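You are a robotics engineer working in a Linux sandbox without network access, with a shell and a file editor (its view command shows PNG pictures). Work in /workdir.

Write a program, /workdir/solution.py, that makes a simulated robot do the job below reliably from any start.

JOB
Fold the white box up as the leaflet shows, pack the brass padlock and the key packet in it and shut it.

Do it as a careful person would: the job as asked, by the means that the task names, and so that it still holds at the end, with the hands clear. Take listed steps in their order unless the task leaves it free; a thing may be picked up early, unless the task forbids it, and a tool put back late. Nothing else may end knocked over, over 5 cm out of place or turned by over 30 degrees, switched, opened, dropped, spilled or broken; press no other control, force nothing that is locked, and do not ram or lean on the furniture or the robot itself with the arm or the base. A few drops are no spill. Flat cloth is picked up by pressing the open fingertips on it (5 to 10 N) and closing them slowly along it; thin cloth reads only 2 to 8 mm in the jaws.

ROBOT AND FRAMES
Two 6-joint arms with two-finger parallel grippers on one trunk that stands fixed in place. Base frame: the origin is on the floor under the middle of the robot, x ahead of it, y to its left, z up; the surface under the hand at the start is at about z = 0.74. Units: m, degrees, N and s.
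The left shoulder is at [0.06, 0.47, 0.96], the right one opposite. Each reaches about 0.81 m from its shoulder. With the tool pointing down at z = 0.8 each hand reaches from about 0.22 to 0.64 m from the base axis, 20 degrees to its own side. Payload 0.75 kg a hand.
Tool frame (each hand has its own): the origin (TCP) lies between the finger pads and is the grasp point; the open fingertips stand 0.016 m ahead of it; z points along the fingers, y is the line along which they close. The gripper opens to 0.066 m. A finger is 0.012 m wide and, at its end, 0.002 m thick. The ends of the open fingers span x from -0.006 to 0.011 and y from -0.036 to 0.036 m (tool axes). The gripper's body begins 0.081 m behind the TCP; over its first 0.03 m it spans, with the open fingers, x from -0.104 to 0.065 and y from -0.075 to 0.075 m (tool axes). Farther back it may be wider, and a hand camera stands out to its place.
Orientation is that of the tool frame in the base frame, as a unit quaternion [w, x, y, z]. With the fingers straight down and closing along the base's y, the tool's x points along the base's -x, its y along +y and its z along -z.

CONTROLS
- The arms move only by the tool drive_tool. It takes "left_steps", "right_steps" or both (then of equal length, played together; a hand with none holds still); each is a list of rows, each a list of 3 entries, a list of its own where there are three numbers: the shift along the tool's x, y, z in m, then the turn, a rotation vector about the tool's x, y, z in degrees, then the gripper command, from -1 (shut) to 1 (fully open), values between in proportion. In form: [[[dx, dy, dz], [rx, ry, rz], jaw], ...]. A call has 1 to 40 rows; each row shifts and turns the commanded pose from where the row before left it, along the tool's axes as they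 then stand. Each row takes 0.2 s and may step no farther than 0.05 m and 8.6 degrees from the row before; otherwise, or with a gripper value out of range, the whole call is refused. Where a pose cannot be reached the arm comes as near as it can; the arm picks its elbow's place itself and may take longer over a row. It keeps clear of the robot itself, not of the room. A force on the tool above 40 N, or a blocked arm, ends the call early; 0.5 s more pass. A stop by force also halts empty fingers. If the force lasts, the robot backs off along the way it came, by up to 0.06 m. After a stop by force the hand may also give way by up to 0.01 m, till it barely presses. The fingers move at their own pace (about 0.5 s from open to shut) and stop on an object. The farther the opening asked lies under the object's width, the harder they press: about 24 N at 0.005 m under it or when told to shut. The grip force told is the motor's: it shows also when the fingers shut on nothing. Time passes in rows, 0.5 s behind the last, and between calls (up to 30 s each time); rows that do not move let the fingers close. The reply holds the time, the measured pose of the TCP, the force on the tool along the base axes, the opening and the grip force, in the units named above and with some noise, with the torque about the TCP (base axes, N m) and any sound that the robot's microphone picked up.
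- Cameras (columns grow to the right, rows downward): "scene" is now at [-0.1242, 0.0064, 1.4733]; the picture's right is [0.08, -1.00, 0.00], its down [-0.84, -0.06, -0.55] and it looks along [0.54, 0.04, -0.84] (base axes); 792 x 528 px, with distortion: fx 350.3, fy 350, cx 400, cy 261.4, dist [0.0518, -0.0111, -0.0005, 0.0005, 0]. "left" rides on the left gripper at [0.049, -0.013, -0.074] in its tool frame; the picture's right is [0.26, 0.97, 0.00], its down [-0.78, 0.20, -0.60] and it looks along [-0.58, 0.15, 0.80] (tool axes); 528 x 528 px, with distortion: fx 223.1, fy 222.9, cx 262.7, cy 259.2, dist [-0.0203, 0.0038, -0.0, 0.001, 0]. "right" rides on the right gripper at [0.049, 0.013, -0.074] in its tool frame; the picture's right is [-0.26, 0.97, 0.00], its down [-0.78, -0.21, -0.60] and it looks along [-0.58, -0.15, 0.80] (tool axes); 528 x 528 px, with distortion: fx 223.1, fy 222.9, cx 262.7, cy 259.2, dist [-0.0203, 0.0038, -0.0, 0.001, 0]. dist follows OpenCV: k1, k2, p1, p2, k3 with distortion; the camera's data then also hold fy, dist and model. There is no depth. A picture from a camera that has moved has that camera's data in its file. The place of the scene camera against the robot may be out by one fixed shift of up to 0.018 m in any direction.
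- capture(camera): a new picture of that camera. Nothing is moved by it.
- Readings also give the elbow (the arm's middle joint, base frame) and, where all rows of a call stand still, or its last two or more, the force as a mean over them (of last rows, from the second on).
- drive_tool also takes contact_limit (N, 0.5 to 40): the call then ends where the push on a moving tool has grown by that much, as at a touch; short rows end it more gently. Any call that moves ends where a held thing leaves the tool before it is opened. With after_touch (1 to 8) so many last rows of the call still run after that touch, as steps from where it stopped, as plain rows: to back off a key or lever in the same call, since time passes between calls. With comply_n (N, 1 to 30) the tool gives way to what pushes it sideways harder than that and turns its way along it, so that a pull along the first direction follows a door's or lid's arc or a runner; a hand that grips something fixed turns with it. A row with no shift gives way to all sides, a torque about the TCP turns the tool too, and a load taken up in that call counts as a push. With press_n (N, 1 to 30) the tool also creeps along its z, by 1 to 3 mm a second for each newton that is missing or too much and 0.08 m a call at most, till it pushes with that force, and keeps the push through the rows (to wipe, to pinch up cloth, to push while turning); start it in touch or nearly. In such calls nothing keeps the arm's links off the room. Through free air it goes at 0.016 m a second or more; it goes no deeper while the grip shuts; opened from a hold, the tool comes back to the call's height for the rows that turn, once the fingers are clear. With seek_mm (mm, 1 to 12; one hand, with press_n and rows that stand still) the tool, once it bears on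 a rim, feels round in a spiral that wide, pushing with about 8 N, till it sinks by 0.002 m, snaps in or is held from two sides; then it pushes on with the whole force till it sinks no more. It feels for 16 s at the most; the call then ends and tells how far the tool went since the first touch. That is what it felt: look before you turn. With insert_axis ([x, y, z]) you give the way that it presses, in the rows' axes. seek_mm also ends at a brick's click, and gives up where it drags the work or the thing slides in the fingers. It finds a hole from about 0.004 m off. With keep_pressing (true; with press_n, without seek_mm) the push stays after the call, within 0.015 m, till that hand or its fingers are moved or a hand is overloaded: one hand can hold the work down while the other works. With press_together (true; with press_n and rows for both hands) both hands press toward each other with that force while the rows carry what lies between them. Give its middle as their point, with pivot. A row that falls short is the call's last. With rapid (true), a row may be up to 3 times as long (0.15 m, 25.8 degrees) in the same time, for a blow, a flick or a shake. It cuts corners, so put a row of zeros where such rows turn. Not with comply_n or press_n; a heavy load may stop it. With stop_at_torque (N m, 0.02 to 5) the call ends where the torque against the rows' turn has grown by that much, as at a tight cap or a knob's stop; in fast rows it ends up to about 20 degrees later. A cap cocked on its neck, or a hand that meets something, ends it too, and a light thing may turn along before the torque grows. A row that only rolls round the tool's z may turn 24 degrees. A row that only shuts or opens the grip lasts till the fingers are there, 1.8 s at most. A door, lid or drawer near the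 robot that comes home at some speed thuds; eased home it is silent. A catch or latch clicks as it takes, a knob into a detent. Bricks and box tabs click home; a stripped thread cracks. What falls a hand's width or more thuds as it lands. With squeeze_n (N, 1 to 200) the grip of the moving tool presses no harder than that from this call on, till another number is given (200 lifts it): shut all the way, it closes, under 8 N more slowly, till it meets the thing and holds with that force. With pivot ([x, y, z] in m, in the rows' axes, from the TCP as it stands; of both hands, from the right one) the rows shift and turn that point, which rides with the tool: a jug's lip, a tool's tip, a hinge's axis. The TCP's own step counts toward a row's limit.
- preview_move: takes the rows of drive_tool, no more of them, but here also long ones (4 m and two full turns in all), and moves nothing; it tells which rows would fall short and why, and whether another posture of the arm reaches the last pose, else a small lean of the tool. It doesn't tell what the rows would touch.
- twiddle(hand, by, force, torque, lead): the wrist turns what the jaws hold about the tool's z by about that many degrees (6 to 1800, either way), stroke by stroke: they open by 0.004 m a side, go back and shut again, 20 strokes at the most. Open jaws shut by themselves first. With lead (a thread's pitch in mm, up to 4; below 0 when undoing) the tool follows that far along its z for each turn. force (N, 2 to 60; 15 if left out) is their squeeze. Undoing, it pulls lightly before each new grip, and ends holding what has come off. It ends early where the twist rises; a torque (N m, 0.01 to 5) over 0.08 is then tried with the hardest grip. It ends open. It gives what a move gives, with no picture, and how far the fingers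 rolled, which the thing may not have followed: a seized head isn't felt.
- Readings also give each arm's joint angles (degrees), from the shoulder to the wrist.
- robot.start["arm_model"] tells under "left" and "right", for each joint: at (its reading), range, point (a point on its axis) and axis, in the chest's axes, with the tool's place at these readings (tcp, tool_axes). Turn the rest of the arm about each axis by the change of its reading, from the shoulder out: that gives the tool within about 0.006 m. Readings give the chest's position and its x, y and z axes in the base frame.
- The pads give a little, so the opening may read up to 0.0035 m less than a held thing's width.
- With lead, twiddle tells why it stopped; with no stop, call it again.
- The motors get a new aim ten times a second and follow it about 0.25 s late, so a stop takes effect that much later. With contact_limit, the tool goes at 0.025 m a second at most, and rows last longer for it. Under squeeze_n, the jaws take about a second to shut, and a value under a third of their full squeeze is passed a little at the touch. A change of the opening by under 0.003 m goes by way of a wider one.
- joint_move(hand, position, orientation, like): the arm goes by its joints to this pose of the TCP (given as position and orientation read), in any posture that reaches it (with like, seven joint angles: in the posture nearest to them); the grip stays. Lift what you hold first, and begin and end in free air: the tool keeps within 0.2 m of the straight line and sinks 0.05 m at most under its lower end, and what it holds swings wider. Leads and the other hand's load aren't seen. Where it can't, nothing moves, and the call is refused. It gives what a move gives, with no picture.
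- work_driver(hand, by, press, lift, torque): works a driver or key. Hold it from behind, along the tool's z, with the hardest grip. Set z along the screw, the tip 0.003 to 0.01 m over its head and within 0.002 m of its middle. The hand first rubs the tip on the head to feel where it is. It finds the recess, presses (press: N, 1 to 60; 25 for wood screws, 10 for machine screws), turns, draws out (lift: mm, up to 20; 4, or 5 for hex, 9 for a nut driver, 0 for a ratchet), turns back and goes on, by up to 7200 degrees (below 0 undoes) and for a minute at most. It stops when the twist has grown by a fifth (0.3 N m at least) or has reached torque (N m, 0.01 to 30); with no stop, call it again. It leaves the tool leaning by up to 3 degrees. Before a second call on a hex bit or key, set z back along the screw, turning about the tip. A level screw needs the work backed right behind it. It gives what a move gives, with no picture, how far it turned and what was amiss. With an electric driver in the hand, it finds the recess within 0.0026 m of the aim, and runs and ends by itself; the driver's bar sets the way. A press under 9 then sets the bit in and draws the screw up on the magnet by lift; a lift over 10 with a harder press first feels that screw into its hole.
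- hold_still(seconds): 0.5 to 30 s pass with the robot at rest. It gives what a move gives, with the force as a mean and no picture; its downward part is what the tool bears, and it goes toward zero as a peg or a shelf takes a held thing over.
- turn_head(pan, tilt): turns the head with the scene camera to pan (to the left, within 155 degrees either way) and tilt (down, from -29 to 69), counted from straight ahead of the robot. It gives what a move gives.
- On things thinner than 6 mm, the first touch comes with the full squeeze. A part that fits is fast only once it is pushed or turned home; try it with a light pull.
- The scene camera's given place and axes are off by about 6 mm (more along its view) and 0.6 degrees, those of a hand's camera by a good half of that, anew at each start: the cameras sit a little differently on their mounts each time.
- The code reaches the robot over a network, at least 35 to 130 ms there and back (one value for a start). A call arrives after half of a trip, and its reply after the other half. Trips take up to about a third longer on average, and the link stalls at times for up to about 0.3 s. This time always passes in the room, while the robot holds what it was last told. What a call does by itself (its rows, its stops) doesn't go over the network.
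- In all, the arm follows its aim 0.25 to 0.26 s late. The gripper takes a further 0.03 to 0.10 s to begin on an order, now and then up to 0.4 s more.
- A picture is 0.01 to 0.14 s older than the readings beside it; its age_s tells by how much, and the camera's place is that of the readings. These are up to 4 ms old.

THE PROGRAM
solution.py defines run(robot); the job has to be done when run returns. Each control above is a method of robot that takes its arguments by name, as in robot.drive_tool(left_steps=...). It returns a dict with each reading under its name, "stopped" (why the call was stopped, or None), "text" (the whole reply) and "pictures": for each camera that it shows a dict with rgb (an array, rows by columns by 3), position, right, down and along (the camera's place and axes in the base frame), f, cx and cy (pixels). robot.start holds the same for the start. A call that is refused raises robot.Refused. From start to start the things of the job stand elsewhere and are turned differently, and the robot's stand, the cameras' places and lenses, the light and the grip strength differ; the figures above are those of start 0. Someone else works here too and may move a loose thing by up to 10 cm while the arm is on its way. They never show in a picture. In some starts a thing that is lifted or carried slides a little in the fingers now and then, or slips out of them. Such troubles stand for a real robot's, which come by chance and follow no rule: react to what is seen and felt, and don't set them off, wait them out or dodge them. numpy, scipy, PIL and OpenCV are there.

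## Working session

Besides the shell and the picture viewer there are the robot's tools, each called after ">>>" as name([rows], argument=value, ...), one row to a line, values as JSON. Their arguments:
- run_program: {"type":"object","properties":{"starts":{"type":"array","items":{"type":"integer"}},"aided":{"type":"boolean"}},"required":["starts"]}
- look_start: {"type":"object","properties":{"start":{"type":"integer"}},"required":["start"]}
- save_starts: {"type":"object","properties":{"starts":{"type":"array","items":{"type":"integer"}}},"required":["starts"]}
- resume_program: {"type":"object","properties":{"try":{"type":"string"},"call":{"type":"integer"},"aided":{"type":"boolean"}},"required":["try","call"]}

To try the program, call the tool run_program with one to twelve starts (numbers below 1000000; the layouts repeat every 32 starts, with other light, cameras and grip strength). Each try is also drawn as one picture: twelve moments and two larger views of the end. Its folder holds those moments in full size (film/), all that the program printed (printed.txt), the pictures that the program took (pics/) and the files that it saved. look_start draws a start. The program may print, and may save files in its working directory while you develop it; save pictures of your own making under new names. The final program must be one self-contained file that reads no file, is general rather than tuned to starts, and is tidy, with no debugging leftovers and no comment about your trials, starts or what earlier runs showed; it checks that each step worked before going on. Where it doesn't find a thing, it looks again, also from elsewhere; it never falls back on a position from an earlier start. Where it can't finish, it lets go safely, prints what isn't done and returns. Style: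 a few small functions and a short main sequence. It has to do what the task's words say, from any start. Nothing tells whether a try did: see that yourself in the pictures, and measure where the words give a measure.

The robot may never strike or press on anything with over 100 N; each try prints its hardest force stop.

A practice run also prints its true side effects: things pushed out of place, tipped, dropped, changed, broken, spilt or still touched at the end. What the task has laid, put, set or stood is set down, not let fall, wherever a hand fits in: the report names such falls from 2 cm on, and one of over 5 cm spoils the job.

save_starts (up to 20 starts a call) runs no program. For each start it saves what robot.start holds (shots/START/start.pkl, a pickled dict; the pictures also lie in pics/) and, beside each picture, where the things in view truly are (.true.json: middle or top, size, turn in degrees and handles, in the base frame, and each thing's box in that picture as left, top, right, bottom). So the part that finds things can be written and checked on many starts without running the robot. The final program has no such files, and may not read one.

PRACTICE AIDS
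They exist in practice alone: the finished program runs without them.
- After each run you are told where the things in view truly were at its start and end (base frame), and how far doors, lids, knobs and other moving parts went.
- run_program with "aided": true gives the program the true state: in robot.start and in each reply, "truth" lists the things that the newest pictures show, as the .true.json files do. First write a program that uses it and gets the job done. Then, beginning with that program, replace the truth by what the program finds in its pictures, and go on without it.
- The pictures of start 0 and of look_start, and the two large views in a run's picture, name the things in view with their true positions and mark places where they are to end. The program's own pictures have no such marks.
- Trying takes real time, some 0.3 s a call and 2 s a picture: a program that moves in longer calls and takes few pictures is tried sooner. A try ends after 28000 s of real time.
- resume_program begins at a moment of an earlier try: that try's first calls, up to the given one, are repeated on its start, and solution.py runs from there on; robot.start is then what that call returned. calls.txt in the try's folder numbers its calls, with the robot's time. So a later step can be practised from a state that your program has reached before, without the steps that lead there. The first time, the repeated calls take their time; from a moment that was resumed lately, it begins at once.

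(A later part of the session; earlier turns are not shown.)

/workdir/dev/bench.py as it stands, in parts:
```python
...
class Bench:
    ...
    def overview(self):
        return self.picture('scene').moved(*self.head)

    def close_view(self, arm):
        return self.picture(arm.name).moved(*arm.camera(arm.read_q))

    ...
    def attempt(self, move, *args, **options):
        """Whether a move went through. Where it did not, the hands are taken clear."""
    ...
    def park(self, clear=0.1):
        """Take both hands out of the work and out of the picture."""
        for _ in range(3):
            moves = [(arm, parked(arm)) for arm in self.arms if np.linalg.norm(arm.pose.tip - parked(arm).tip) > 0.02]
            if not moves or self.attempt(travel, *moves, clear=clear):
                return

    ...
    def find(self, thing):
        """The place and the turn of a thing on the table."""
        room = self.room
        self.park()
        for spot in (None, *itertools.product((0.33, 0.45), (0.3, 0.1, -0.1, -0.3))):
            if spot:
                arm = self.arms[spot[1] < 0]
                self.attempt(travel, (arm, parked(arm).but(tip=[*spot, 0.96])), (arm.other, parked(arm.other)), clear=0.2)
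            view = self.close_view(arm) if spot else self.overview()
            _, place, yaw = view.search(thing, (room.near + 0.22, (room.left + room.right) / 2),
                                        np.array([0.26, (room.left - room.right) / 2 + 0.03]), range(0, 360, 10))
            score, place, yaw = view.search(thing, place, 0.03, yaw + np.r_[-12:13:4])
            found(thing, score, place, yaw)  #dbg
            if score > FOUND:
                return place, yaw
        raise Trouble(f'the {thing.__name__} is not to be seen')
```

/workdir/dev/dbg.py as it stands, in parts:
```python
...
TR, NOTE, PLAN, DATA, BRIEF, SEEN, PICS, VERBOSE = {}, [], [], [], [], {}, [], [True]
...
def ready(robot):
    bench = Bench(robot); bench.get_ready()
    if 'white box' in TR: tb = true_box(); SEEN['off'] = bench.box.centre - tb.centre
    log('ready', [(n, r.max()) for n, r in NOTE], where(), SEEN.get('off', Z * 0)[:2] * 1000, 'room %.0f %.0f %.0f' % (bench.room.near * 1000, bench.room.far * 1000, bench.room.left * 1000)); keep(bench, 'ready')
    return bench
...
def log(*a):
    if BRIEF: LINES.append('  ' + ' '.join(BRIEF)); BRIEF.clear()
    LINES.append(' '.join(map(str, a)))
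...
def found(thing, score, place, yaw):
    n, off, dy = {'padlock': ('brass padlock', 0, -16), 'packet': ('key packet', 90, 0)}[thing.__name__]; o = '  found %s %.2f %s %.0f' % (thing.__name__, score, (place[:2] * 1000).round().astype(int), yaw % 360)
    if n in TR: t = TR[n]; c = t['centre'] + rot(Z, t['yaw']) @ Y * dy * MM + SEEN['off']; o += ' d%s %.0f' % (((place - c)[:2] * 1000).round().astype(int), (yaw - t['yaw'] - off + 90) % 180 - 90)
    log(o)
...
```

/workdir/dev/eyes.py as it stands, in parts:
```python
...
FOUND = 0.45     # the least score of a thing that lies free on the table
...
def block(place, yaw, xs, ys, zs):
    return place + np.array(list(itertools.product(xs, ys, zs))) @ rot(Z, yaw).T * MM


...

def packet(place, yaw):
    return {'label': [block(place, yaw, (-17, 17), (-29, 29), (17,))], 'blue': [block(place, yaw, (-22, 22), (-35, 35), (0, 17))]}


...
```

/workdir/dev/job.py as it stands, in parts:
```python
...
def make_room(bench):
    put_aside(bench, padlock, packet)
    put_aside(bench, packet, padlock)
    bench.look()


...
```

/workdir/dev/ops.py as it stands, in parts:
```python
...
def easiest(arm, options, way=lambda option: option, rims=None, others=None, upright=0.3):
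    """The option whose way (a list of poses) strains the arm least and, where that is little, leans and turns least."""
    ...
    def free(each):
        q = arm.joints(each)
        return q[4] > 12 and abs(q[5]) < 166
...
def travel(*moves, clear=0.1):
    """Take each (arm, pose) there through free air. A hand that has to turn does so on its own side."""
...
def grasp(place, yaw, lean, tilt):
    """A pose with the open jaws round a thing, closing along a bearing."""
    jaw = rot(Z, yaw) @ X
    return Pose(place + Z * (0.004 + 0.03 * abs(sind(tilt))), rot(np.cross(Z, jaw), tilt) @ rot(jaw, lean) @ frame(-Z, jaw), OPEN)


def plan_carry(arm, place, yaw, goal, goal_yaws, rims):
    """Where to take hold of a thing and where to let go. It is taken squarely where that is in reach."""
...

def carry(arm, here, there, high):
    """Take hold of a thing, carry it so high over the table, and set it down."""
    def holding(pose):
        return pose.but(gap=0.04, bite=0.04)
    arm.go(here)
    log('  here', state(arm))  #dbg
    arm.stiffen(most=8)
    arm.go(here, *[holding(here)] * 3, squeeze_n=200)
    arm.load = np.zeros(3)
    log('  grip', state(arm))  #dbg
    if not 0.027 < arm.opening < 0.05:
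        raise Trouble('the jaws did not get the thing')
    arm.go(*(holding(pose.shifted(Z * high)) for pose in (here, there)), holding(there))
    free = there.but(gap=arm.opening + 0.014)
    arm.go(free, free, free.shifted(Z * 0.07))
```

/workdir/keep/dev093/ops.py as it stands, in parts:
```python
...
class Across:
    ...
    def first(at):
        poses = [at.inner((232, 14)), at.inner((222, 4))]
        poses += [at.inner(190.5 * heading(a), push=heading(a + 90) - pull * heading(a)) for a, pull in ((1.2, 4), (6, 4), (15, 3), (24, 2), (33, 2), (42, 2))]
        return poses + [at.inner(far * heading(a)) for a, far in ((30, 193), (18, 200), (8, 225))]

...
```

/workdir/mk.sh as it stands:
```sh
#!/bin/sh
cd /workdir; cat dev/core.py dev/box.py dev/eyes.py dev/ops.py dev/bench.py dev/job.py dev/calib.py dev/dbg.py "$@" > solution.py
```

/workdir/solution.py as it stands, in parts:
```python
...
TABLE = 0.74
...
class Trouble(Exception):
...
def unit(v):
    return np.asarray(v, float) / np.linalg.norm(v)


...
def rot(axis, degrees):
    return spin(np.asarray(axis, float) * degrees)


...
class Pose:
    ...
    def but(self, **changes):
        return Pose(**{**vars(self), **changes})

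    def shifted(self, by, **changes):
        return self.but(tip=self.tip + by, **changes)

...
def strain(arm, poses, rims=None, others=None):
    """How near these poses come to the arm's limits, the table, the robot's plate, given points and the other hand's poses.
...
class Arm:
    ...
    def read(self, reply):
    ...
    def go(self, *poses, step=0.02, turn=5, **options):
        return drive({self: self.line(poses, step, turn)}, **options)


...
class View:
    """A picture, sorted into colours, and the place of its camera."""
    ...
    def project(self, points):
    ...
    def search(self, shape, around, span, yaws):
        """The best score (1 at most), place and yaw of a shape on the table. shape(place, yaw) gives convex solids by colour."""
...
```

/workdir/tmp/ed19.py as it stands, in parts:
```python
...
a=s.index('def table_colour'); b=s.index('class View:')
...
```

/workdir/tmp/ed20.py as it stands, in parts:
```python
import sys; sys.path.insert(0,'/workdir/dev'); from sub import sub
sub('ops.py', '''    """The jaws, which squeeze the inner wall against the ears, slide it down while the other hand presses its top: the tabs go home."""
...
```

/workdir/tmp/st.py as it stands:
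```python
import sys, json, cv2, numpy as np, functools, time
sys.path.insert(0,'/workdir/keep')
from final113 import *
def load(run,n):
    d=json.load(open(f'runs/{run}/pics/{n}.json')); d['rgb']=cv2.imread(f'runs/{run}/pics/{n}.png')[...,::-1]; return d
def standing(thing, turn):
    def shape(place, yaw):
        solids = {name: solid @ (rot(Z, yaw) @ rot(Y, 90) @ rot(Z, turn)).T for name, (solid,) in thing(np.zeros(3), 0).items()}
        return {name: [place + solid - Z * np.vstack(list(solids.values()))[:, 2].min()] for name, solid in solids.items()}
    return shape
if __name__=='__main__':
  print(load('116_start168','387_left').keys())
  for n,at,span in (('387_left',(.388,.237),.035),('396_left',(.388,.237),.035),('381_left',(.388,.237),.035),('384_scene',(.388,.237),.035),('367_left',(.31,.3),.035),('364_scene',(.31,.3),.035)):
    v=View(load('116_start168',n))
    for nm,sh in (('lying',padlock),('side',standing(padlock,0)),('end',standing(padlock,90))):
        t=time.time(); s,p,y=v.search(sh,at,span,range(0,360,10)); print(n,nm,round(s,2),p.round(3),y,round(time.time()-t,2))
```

```bash
cd /workdir && cat > tmp/st2.py <<'E'
import sys; sys.path.insert(0,'/workdir/tmp')
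from st import *
out=[]
for n,at,span in (('387_left',(.395,.225),.04),('396_left',(.395,.225),.04),('405_left',(.395,.225),.04),('367_left',(.31,.28),.04)):
    d=load('116_start168',n); v=View(d); im=np.ascontiguousarray(d['rgb'][...,::-1])
    for nm,sh,c in (('lying',padlock,(255,0,0)),('side',standing(padlock,0),(0,255,0)),('end',standing(padlock,90),(0,0,255))):
        s,p,y=v.search(sh,at,span,range(0,360,10)); print(n,nm,round(s,2),p.round(3),y)
        if nm=='end':
          for sol in sh(p,y).values(): cv2.polylines(im,[cv2.convexHull(np.int32(v.project(sol[0])))],True,c,1)
    m=np.dstack([v.colours['white'],v.hidden>0,v.colours['brass']]).astype(np.uint8)*255
    out.append(np.vstack([cv2.resize(x[110:310,160:360],None,fx=2,fy=2) for x in (im,m)]))
cv2.imwrite('tmp/a.png',np.hstack(out))
E
python3 tmp/st2.py; sed -n 1,45p dev/job.py; sed -n 150,175p dev/job.py; cat dev/all.py; cat dev/dbg.py | head -90; sed -n 686,704p solution.py; sed -n 161,177p solution.py
```

```text
387_left lying 0.19 [0.399 0.237 0.74 ] 300
387_left side 0.28 [0.401 0.255 0.74 ] 270
387_left end 0.39 [0.397 0.235 0.74 ] 120
396_left lying 0.19 [0.399 0.237 0.74 ] 300
396_left side 0.27 [0.401 0.255 0.74 ] 270
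396_left end 0.35 [0.393 0.227 0.74 ] 150
405_left lying 0.2 [0.395 0.235 0.74 ] 120
405_left side 0.29 [0.399 0.255 0.74 ] 270
405_left end 0.41 [0.385 0.251 0.74 ] 300
367_left lying 0.77 [0.308 0.272 0.74 ] 90
367_left side 0.57 [0.308 0.254 0.74 ] 90
367_left end 0.49 [0.298 0.268 0.74 ] 20


# ---------------------------------------------------------------- the job

def fetch(bench, arm, thing, place, yaw, goal, goal_yaws, high):
    """Carry a thing to the goal, unless a last look from over it shows that it has gone."""
    rims = bench.box.rims()
    here, _ = plan_carry(arm, place, yaw, goal, goal_yaws, rims)
    if strain(arm, [here]) > 0.85 and np.linalg.norm((place - SHOULDER[arm.name])[:2]) > 0.58:
        return rake(arm, place)
    travel((arm, here.shifted(Z * 0.075)))
    score, place, yaw = bench.close_view(arm).search(thing, place, 0.025, yaw + np.r_[-15:16:3, 75:106:3])
    found(thing, score, place, yaw)  #dbg
    if score > FOUND:
        here, there = plan_carry(arm, place, yaw, goal, goal_yaws, rims)
        travel((arm, here.shifted(Z * 0.03)), clear=0.05)
        carry(arm, here, there, high)


def put_aside(bench, thing, other):
    """Lay a thing clear of the folding, beyond the box's front. Out of that hand's reach, the other hands it over on the blank."""
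    arm, across, first = bench.front_arm, bench.aside, max(0.29, bench.room.near + 0.05)
    for _ in range(12):
        (place, yaw), taken = bench.find(thing), bench.find(other)[0]
        if abs(place @ arm.outward - across) < 0.02 and first - 0.02 < place[0] < first + 0.22:
            return
        bench.look_over()
        if place @ arm.outward > -0.06:
            spots = [x * X + across * arm.outward + TABLE * Z for x in first + np.arange(0, 0.21, 0.02)]
            goal = min(spots, key=lambda spot: abs(spot[0] - place[0]) + 9 * max(0, 0.11 - np.linalg.norm(spot - taken)) + 9 * max(0, 0.06 - abs(spot[0] - 0.39)))
            bench.attempt(fetch, bench, arm, thing, place, yaw, goal, (90, 270), 0.028)
        else:
            goal = min((bench.box(x, y, 3) for x in (-40, 0, 40) for y in (-140, 150, 180, 210)), key=lambda spot: np.linalg.norm(spot[:2] - (0.35, 0)))
            bench.attempt(fetch, bench, arm.other, thing, place, yaw, goal, (0, 180), 0.028)
    raise Trouble(f'the {thing.__name__} could not be laid aside')


def make_room(bench):
    put_aside(bench, padlock, packet)
    put_aside(bench, packet, padlock)
    bench.look()


def station(bench, edge=0):
    """From where to where ahead the box may stand for work on its near (-1) or far (1) edge, or on its ends."""
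            return
    raise Trouble('the lid would not stay shut')


def job(bench):
    if not bench.box.standing():
        make_room(bench)
    fold_tray(bench)
    fold_lid(bench)
    if bench.box.bends['lid'] < 30:  #dbgif
        pack(bench)
    shut(bench)
    bench.park()
def main(robot):
    job(restore(robot) if robot.start['t'] > 1 else ready(robot))


import pickle, time
np.set_printoptions(suppress=True, linewidth=200, precision=1)
SHORT = {'white box ' + k: v for k, v in {'right side': 'R', 'left side': 'L', 'right front ear': 'rf', 'left front ear': 'lf', 'right back ear': 'rb', 'left back ear': 'lb', 'front wall': 'F', 'wall top': 'T', 'inner wall': 'I', 'back wall': 'B', 'lid': 'lid', 'right lid wing': 'rw', 'left lid wing': 'lw', 'lid flap': 'flap'}.items()}
KEYS = dict(R=('side', 1), L=('side', -1), rf=('ear', 1, -1), lf=('ear', -1, -1), rb=('ear', 1, 1), lb=('ear', -1, 1), F='front', T='top', I='inner', B='back', lid='lid', flap='flap', rw=('wing', 1), lw=('wing', -1))
TR, NOTE, PLAN, DATA, BRIEF, SEEN, PICS, VERBOSE = {}, [], [], [], [], {}, [], [True]
class Spy:
    def __init__(s, robot): s.robot = robot; s.start = robot.start; s.Refused = robot.Refused; s.note(robot.start); s.n = 0
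    def note(s, r):
        for t in r.get('truth', []): TR[SHORT.get(t['name'], t['name'])] = t
        TR['t'] = r.get('t', TR.get('t'))
    def __getattr__(s, k):
        def call(**kw):
            r = getattr(s.robot, k)(**kw); s.note(r); s.last = r; s.n += 1; TR['n'] = s.n
            ex = [l for l in r['text'].split('\n') if l and not l.startswith(('t:', 'left_', 'right_', 'chest', 'head pan', 'left joints', 'right joints', 'stops so far'))]
            if ex and k not in ('capture', 'turn_head'): log('  !', r['t'], ' | '.join(ex)[:110])
            return r
        return call
def angles(keys=None): return ' '.join(('%s=%.1f' if keys == ['F', 'T', 'I'] else '%s=%.0f') % (k, TR[k]['now']) for k in (keys or SHORT.values()) if k in TR and (keys or abs(TR[k]['now']) > 1))
def where():
    if 'white box' not in TR: return 't%.0f' % TR['t']
    b = TR['white box']; return 't%.0f box %.0f %.0f %.0f %s' % (TR['t'], b['centre'][0] * 1000, b['centre'][1] * 1000, b['yaw'] % 360, 'tilt%s' % b['tilt'] if b['tilt'] else '')
def state(a):
    m = a.measured(); return '%s e%s r%s F%s g%.1f/%.0f' % (a.name[0], ((m.tip - a.pose.tip) * 1000).round().astype(int), (a.pose.R @ turn_between(a.pose.R, m.R)).round().astype(int), a.force.round().astype(int), a.opening * 1000, a.grip)
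def show(t, arm, key=None):
    if not VERBOSE[0]: return
    w = where(); log(' ', t, w if w.split()[2:] != SEEN.get('w') else '', angles(key) if key else moved(), state(arm)); SEEN['w'] = w.split()[2:]
def true_box():
    return Box(TR['white box']['centre'], TR['white box']['yaw'], {v: TR[k]['now'] for k, v in KEYS.items() if k in TR})
def moved():
    key = [k for k in SHORT.values() if k in TR and abs(TR[k]['now'] - SEEN.get(k, 0)) > 1.5]; SEEN.update({k: TR[k]['now'] for k in key})
    return angles(key) if key else '-'
def keep(bench, tag, pics=()):
    st = dict(arms=[(a.errors, a.mount) for a in bench.arms], room=vars(bench.room), box=(bench.box.centre, bench.box.yaw, bench.box.bends), rest={k: v for k, v in vars(bench).items() if k in ('head', 'aside')}, off=SEEN.get('off'))
    DATA.append(dict(tag=tag, n=TR['n'], state=pickle.loads(pickle.dumps(st)), truth=dict(TR), q=[a.read_q for a in bench.arms]))
def restore(robot):
    import base64, zlib
    S = pickle.loads(zlib.decompress(base64.b64decode(STATES)))
    pic = robot.capture(camera='scene')['pictures']['scene']
    st = S[min(S, key=lambda k: abs(k[0] - robot.start['t']) + 1e4 * abs(k[1] - pic['f'] - 7 * pic['cx']))]
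    robot.start.setdefault('pictures', {})
    for n in ('left', 'right'): robot.start['pictures'].setdefault(n, pic)
    bench = Bench(robot); vars(bench).update(st['rest']); bench.box = Box(*st['box']); bench.room = Room.__new__(Room); vars(bench.room).update(st['room']); bench.front_arm, bench.lid_arm = bench.arms if bench.box.y[1] < 0 else bench.arms[::-1]; SEEN['off'] = st['off']
    for a, (e, m) in zip(bench.arms, st['arms']):
        a.errors, a.mount, a.leaflet = e, m, bench.room.leaflet; a.take_measured(); a.home(a.pose.shifted(Z * 0.005))
    bench.look()
    return bench
def ready(robot):
    bench = Bench(robot); bench.get_ready()
    if 'white box' in TR: tb = true_box(); SEEN['off'] = bench.box.centre - tb.centre
    log('ready', [(n, r.max()) for n, r in NOTE], where(), SEEN.get('off', Z * 0)[:2] * 1000, 'room %.0f %.0f %.0f' % (bench.room.near * 1000, bench.room.far * 1000, bench.room.left * 1000)); keep(bench, 'ready')
    return bench
LINES = []
def log(*a):
    if BRIEF: LINES.append('  ' + ' '.join(BRIEF)); BRIEF.clear()
    LINES.append(' '.join(map(str, a)))
def looked(bench, support, box):
    o = 'look#%d %.2f %s' % (TR['n'], support, where())
    if 'white box' in TR:
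        tb = true_box(); d = (box.centre - tb.centre - SEEN['off'])[:2] * 1000
        o += ' d%s %.1f ' % (d.round().astype(int), (box.yaw - tb.yaw + 180) % 360 - 180)
        o += ' '.join('%s=%.0f(%+.0f)' % (k, tb.bends[v], box.bends[v] - tb.bends[v]) for k, v in KEYS.items() if k in TR and (abs(box.bends[v] - tb.bends[v]) > 5 or abs(tb.bends[v] - SEEN.get('L' + k, 0)) > 2))
        SEEN.update({'L' + k: tb.bends[v] for k, v in KEYS.items()}); moved()
    else:
        o += ' %s %.0f ' % ((box.centre[:2] * 1000).round(), box.yaw % 360) + ' '.join('%s=%.0f' % (k, box.bends[v]) for k, v in KEYS.items() if abs(box.bends[v] - bench.box.bends[v]) > 3)
    if box.bends['floor']: o += ' TIPPED %.0f' % box.bends['floor']
    log(o, ' '.join(p for p in PLAN if float(p[1:5]) > 0.85)); PLAN.clear()
    old, bench.box = bench.box, box; keep(bench, 'look'); bench.box = old
def found(thing, score, place, yaw):
    n, off, dy = {'padlock': ('brass padlock', 0, -16), 'packet': ('key packet', 90, 0)}[thing.__name__]; o = '  found %s %.2f %s %.0f' % (thing.__name__, score, (place[:2] * 1000).round().astype(int), yaw % 360)
    if n in TR: t = TR[n]; c = t['centre'] + rot(Z, t['yaw']) @ Y * dy * MM + SEEN['off']; o += ' d%s %.0f' % (((place - c)[:2] * 1000).round().astype(int), (yaw - t['yaw'] - off + 90) % 180 - 90)
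    log(o)
def run(robot):
    import traceback
    try: main(Spy(robot)); log('END', where(), angles())
    except Trouble as e: log('FAILED', e, where(), angles(), ' '.join(PLAN))
    except Exception: log(traceback.format_exc()); log('CRASH', where())
    finally:
        pickle.dump(DATA, open('data.pkl', 'wb')); open('log.txt', 'w').write('\n'.join(LINES) + '\n'); print(LINES[-1][:200])
def easiest(arm, options, way=lambda option: option, rims=None, others=None, upright=0.3):
    """The option whose way (a list of poses) strains the arm least and, where that is little, leans and turns least."""
    def cost(option):
        poses = way(option)
        return (max(strain(arm, poses[::max(1, len(poses) // 4)] + poses[-1:], rims, others), 0.5)
                + upright * np.arccos(min(1, -poses[0].R[2, 2])) + np.linalg.norm(turn_between(arm.pose.R, poses[0].R)) / 3000)
    best = min(options, key=cost)
    return best


def turning_place(arm, pose):
    """The pose taken toward the hand's own side, as far as its wrist lets it."""
    def free(each):
        q = arm.joints(each)
        return q[4] > 12 and abs(q[5]) < 166
    by = arm.outward * np.clip(0.14 - pose.tip @ arm.outward, 0, 0.1) + X * (np.clip(pose.tip[0], 0.33, 0.41) - pose.tip[0])
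    return [pose, *itertools.takewhile(free, (pose.shifted(by * share) for share in np.linspace(0, 1, 11)))][-1]


def strain(arm, poses, rims=None, others=None):
    """How near these poses come to the arm's limits, the table, the robot's plate, given points and the other hand's poses.

    Under 1 is within bounds."""
    joints = [ik(arm.name, pose.tcp(), pose.R) for pose in poses]
    if any(q is None for q in joints):
        return 9
    q, hand = np.array(joints), balls(*poses)
    centres, radii = hand[:, :3], hand[:, 3]
    aimed = centres + np.repeat([pose.push for pose in poses], len(BALLS), 0) * 1.5 * MM
    reach = max(np.linalg.norm(pose.tcp() - pose.R[:, 2] * HAND - SHOULDER[arm.name]) for pose in poses)
    parts = [(reach - 0.47) / 0.11, 1 - np.minimum(q - LOWEST, HIGHEST - q).min() / 25, np.ptp(q, axis=0).max() / 200,
             1 - ((centres[:, 2] - radii).min() - TABLE - 0.005) / 0.03,
             1 - (np.maximum(aimed[:, 0] - 0.175, aimed[:, 2] - 0.845) - radii).min() / 0.04]
    parts += [1 - np.abs(q - failed).max(1).min() / 60 for failed in arm.unreached]
    body = hand[np.arange(len(hand)) % len(BALLS) < len(BALLS) - 2]
    for points in (arm.leaflet, rims):
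```

View /workdir/tmp/a.png

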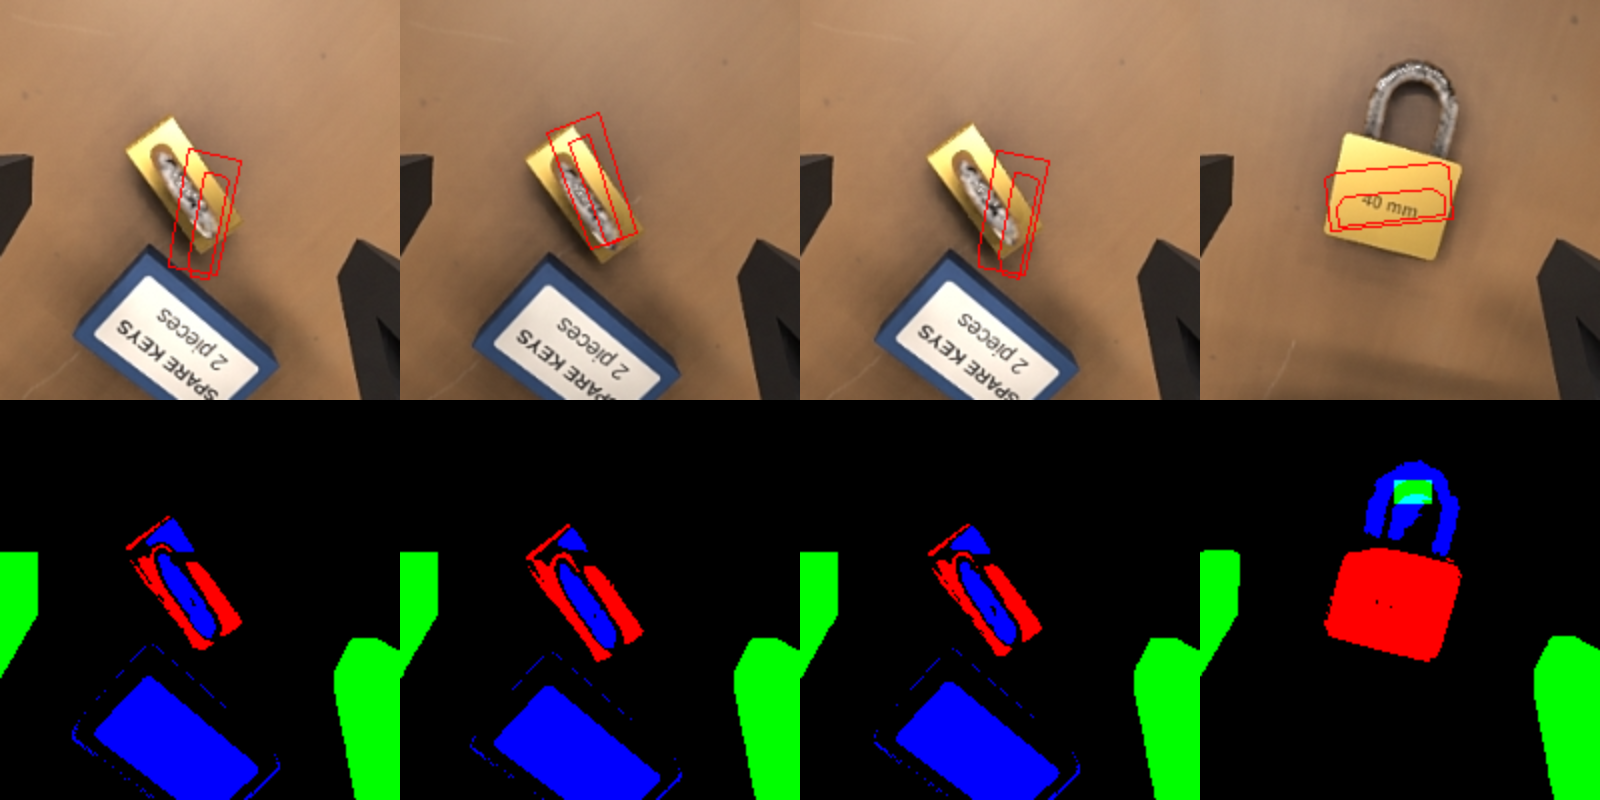

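```bash
cd /workdir; cat > tmp/st3.py <<'E'
import sys,glob,os; sys.path.insert(0,'/workdir/tmp')
from st import *
from multiprocessing import Pool
def on_base(place, yaw):
    return {'white': [block(place, yaw, (-3, 3), (-13, 13), (38, 60))], 'brass': [block(place, yaw, (-8, 8), (-20, 20), (0, 32))]}
def on_side(place, yaw):
    return {'brass': [block(place, yaw, (-8, 8), (-16, 16), (0, 40))], 'white': [block(place, yaw, (-3, 3), (20, 46), (6, 34))]}
def one(a):
    run,n=a; d=load(run,n); v=View(d)
    # where the fingers point on the table
    at=np.array(d['position'])+np.array(d['along'])*0.1
    s,p,y=v.search(padlock,at,0.1,range(0,360,15))
    if s<0.15: return None
    return run,n,[(round(float(r[0]),2),r[1][:2].round(3).tolist(),int(r[2])) for r in (v.search(sh,p,0.035,range(0,360,st)) for sh,st in ((padlock,5),(on_base,10),(on_side,10)))]
if __name__=='__main__':
    jobs=[]
    for d in sorted(glob.glob('runs/11[3456]_*')):
        fs=sorted(os.path.basename(f)[:-4] for f in glob.glob(d+'/pics/*.png')); num={int(f[:3]):f for f in fs}
        for k,f in num.items():
            if k>70 and 'scene' not in f and k-1 not in num and k+1 not in num: jobs.append((d[5:],f))
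    with Pool(4) as P: R=[r for r in P.map(one,jobs) if r]
    good=[r for r in R if r[2][0][0]>0.45]
    print(len(jobs),len(R),len(good),'margins',np.sort([round(r[2][0][0]-max(r[2][1][0],r[2][2][0]),2) for r in good])[:25])
    for r in R:
        if r[2][0][0]-max(r[2][1][0],r[2][2][0])<0.08 and max(x[0] for x in r[2])>0.3: print(r)
E
time OMP_NUM_THREADS=1 python3 tmp/st3.py
```

```text
156 151 76 margins [-0.02  0.03  0.05  0.05  0.07  0.08  0.08  0.08  0.08  0.09  0.1   0.1
  0.11  0.11  0.11  0.12  0.13  0.13  0.13  0.13  0.14  0.14  0.15  0.15
  0.15]
('113_start145', '081_left', [(0.67, [0.547, 0.204], 10), (0.44, [0.549, 0.204], 120), (0.62, [0.547, 0.212], 270)])
('113_start146', '077_left', [(0.69, [0.347, 0.11], 220), (0.42, [0.343, 0.112], 140), (0.61, [0.341, 0.112], 310)])
('114_start153', '076_left', [(0.64, [0.366, 0.119], 180), (0.4, [0.366, 0.115], 40), (0.59, [0.364, 0.123], 90)])
('114_start153', '424_left', [(0.63, [0.349, 0.267], 270), (0.33, [0.353, 0.263], 50), (0.6, [0.349, 0.263], 0)])
('114_start156', '112_left', [(0.45, [0.476, 0.244], 5), (0.49, [0.474, 0.244], 10), (0.55, [0.478, 0.218], 10)])
('114_start158', '095_left', [(0.28, [0.325, 0.194], 90), (0.39, [0.321, 0.202], 90), (0.43, [0.341, 0.198], 80)])
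('115_start163', '089_right', [(0.68, [0.462, -0.023], 180), (0.26, [0.458, -0.023], 110), (0.61, [0.464, -0.029], 90)])
('115_start167', '092_left', [(0.3, [0.319, 0.295], 80), (0.44, [0.327, 0.289], 10), (0.25, [0.349, 0.287], 100)])
('116_start168', '387_left', [(0.2, [0.399, 0.238], 295), (0.44, [0.387, 0.23], 160), (0.28, [0.401, 0.246], 270)])
('116_start168', '396_left', [(0.2, [0.398, 0.237], 295), (0.49, [0.39, 0.235], 160), (0.28, [0.402, 0.247], 270)])
('116_start168', '405_left', [(0.2, [0.398, 0.237], 295), (0.48, [0.39, 0.233], 170), (0.27, [0.39, 0.233], 170)])
('116_start168', '414_left', [(0.2, [0.398, 0.236], 295), (0.45, [0.388, 0.23], 160), (0.28, [0.4, 0.246], 270)])
('116_start168', '423_left', [(0.19, [0.398, 0.239], 295), (0.5, [0.388, 0.231], 160), (0.27, [0.39, 0.233], 170)])
('116_start168', '432_left', [(0.2, [0.396, 0.237], 295), (0.43, [0.39, 0.231], 170), (0.28, [0.402, 0.247], 270)])
('116_start168', '441_left', [(0.21, [0.399, 0.24], 295), (0.31, [0.385, 0.23], 160), (0.29, [0.399, 0.246], 270)])
('116_start168', '450_left', [(0.21, [0.399, 0.237], 295), (0.41, [0.389, 0.233], 160), (0.28, [0.401, 0.247], 270)])
('116_start168', '459_left', [(0.21, [0.397, 0.236], 295), (0.46, [0.389, 0.234], 170), (0.28, [0.399, 0.246], 270)])
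('116_start168', '468_left', [(0.2, [0.397, 0.237], 295), (0.46, [0.389, 0.231], 160), (0.27, [0.401, 0.245], 270)])
('116_start168', '478_left', [(0.2, [0.399, 0.237], 295), (0.48, [0.391, 0.233], 170), (0.27, [0.391, 0.233], 350)])
('116_start170', '089_right', [(0.69, [0.364, 0.023], 0), (0.31, [0.344, 0.017], 0), (0.61, [0.368, 0.017], 270)])
('116_start170', '114_right', [(0.68, [0.361, -0.088], 55), (0.32, [0.357, -0.088], 140), (0.7, [0.357, -0.084], 320)])
real	0m24.170s
user	0m46.543s
sys	0m0.519s
```

```bash
cd /workdir && python3 - <<'E'
import sys; sys.path.insert(0,'/workdir/dev'); from sub import sub
sub('eyes.py','''def packet(place, yaw):''','''def standing_padlock(place, yaw):
    """The padlock on its base, as it may land when it slips out of the jaws. One of its faces looks along the yaw."""
    return {'white': [block(place, yaw, (-3, 3), (-13, 13), (38, 60))], 'brass': [block(place, yaw, (-8, 8), (-20, 20), (0, 32))]}


def packet(place, yaw):''')
sub('ops.py','''def carry(arm, here, there, high):
    """Take hold of a thing, carry it so high over the table, and set it down."""''','''def carry(arm, here, there, high, width=0.04, away=Z):
    """Take hold of a thing that is about so wide, carry it so high over the table, set it down, and take the hand away."""''')
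sub('ops.py','if not 0.027 < arm.opening < 0.05:','if not -0.013 < arm.opening - width < 0.01:')
sub('ops.py','''    arm.go(free, free, free.shifted(Z * 0.07))
''','''    arm.go(free, free, free.shifted(away * 0.07))


def lay_flat(arm, place, yaw, goal, rims):
    """Take the standing padlock by its faces, set it down at the goal leaning so far that it tips, and let it slide off the lower finger."""
    def way(face, flip, lean, bearing):
        here = grasp(place + Z * 0.014, face + flip, lean, 0)
        turn = rot(Z, bearing) @ rot(Y, 40) @ rot(Z, -face)
        return [here, here.but(tip=goal - rot(Z, bearing) @ X * 0.02 + Z * 0.007 + turn @ (here.tip - place), R=turn @ here.R)]
    options = itertools.product((yaw, yaw + 180), (0, 180), range(-30, 31, 15), (0, 180, -90 * np.sign(goal[1])))
    here, there = easiest(arm, (way(*option) for option in options), rims=rims)
    travel((arm, here.shifted(Z * 0.06)))
    carry(arm, here, there, 0.028, 0.018, -there.R[:, 2])
''')
sub('bench.py','''        raise Trouble(f'the {thing.__name__} is not to be seen')''','''        if thing is padlock:
            return self.find(standing_padlock)
        raise Trouble(f'the {thing.__name__.replace("standing_", "")} is not to be seen')''')
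sub('job.py','''def fetch(bench, arm, thing, place, yaw, goal, goal_yaws, high):
    """Carry a thing to the goal, unless a last look from over it shows that it has gone."""''','''def free_spot(bench, place, taken):
    """A spot beyond the box's front that is near this place and clear of the one that is taken."""
    spots = [x * X + bench.aside * bench.front_arm.outward + TABLE * Z for x in max(0.29, bench.room.near + 0.05) + np.arange(0, 0.21, 0.02)]
    return min(spots, key=lambda spot: abs(spot[0] - place[0]) + 9 * max(0, 0.11 - np.linalg.norm(spot - taken)) + 9 * max(0, 0.06 - abs(spot[0] - 0.39)))


def fetch(bench, arm, thing, place, yaw, goal, goal_yaws, high):
    """Carry a thing to the goal, unless a last look from over it shows that it has gone, or that it has to be laid flat first."""''')
sub('job.py','''    score, place, yaw = bench.close_view(arm).search(thing, place, 0.025, yaw + np.r_[-15:16:3, 75:106:3])
    found(thing, score, place, yaw)  #dbg
    if score > FOUND:
''','''    view = bench.close_view(arm)
    stands, foot, facing = view.search(standing_padlock, place, 0.035, range(0, 180, 10))
    score, place, yaw = view.search(thing, place, 0.025, yaw + np.r_[-15:16:3, 75:106:3])
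    found(thing, score, place, yaw)  #dbg
    log('  stands %.2f' % stands, (foot * 1000).round(), facing)  #dbg
    if thing is padlock and stands > max(0.3, score + 0.1):
        lay_flat(arm, foot, facing, free_spot(bench, foot, bench.find(packet)[0]) if bench.box.standing() else goal, rims)
    elif score > FOUND:
''')
sub('job.py','''            spots = [x * X + across * arm.outward + TABLE * Z for x in first + np.arange(0, 0.21, 0.02)]
            goal = min(spots, key=lambda spot: abs(spot[0] - place[0]) + 9 * max(0, 0.11 - np.linalg.norm(spot - taken)) + 9 * max(0, 0.06 - abs(spot[0] - 0.39)))
            bench.attempt(fetch, bench, arm, thing, place, yaw, goal, (90, 270), 0.028)
''','''            bench.attempt(fetch, bench, arm, thing, place, yaw, free_spot(bench, place, taken), (90, 270), 0.028)
''')
E
cat > dev/x9.py <<'E'
def lock():
    t = TR['brass padlock']; return 'LOCK %s yaw %.0f tilt %s' % ((np.array(t['centre']) * 1000).round(), t['yaw'], t['tilt'])
def stand_up(bench, want):
    arm = bench.front_arm
    (place, yaw), taken = bench.find(padlock), bench.find(packet)[0]
    goal = free_spot(bench, place, taken) - arm.outward * 0.05
    here, _ = plan_carry(arm, place, yaw, goal, (0, 90, 180, 270), None)
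    travel((arm, here.shifted(Z * 0.075)))
    score, place, yaw = bench.close_view(arm).search(padlock, place, 0.025, yaw + np.r_[-15:16:3, 75:106:3])
    def way(flip, lean, g):
        here = grasp(place + Z * 0.002, yaw + flip, lean, 0)
        turn = rot(Z, g) @ rot(X, 90) @ rot(Z, -yaw)
        return [here, here.but(tip=goal + Z * 0.0175 + turn @ (here.tip - place - Z * 0.008), R=turn @ here.R)]
    here, there = easiest(arm, (way(f, l, g) for f in (0, 180) for l in (-50, -45, -40, 40, 45, 50) for g in (want, want + 180)), upright=0)
    log('stand', strain(arm, [here, there]))
    travel((arm, here.shifted(Z * 0.04)))
    carry(arm, here, there, 0.04, 0.04, unit(Z - there.R[:, 2]))
def main(robot):
    bench = ready(robot)
    make_room(bench)
    for want in (90, 0, 45):
        bench.attempt(stand_up, bench, want)
        bench.park(); bench.overview(); log(want, 'stood', lock())
        for _ in range(3):
            if TR['brass padlock']['centre'][2] < 0.755: break
            place, yaw = bench.find(padlock); log(' find', (place * 1000).round(), yaw)
            bench.attempt(fetch, bench, bench.front_arm, padlock, place, yaw, free_spot(bench, place, bench.find(packet)[0]), (90, 270), 0.028)
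            bench.park(); bench.overview(); log(' after', lock(), ' '.join(PLAN[-2:])); PLAN.clear()
_run = run
def run(robot):
    _run(robot)
    raise RuntimeError('practice only')
E
./mk.sh dev/x9.py && python3 -c "import ast;ast.parse(open('solution.py').read())" && python3 -m pyflakes solution.py 2>/dev/null | grep -i undefined
```

```text
(no output)
```

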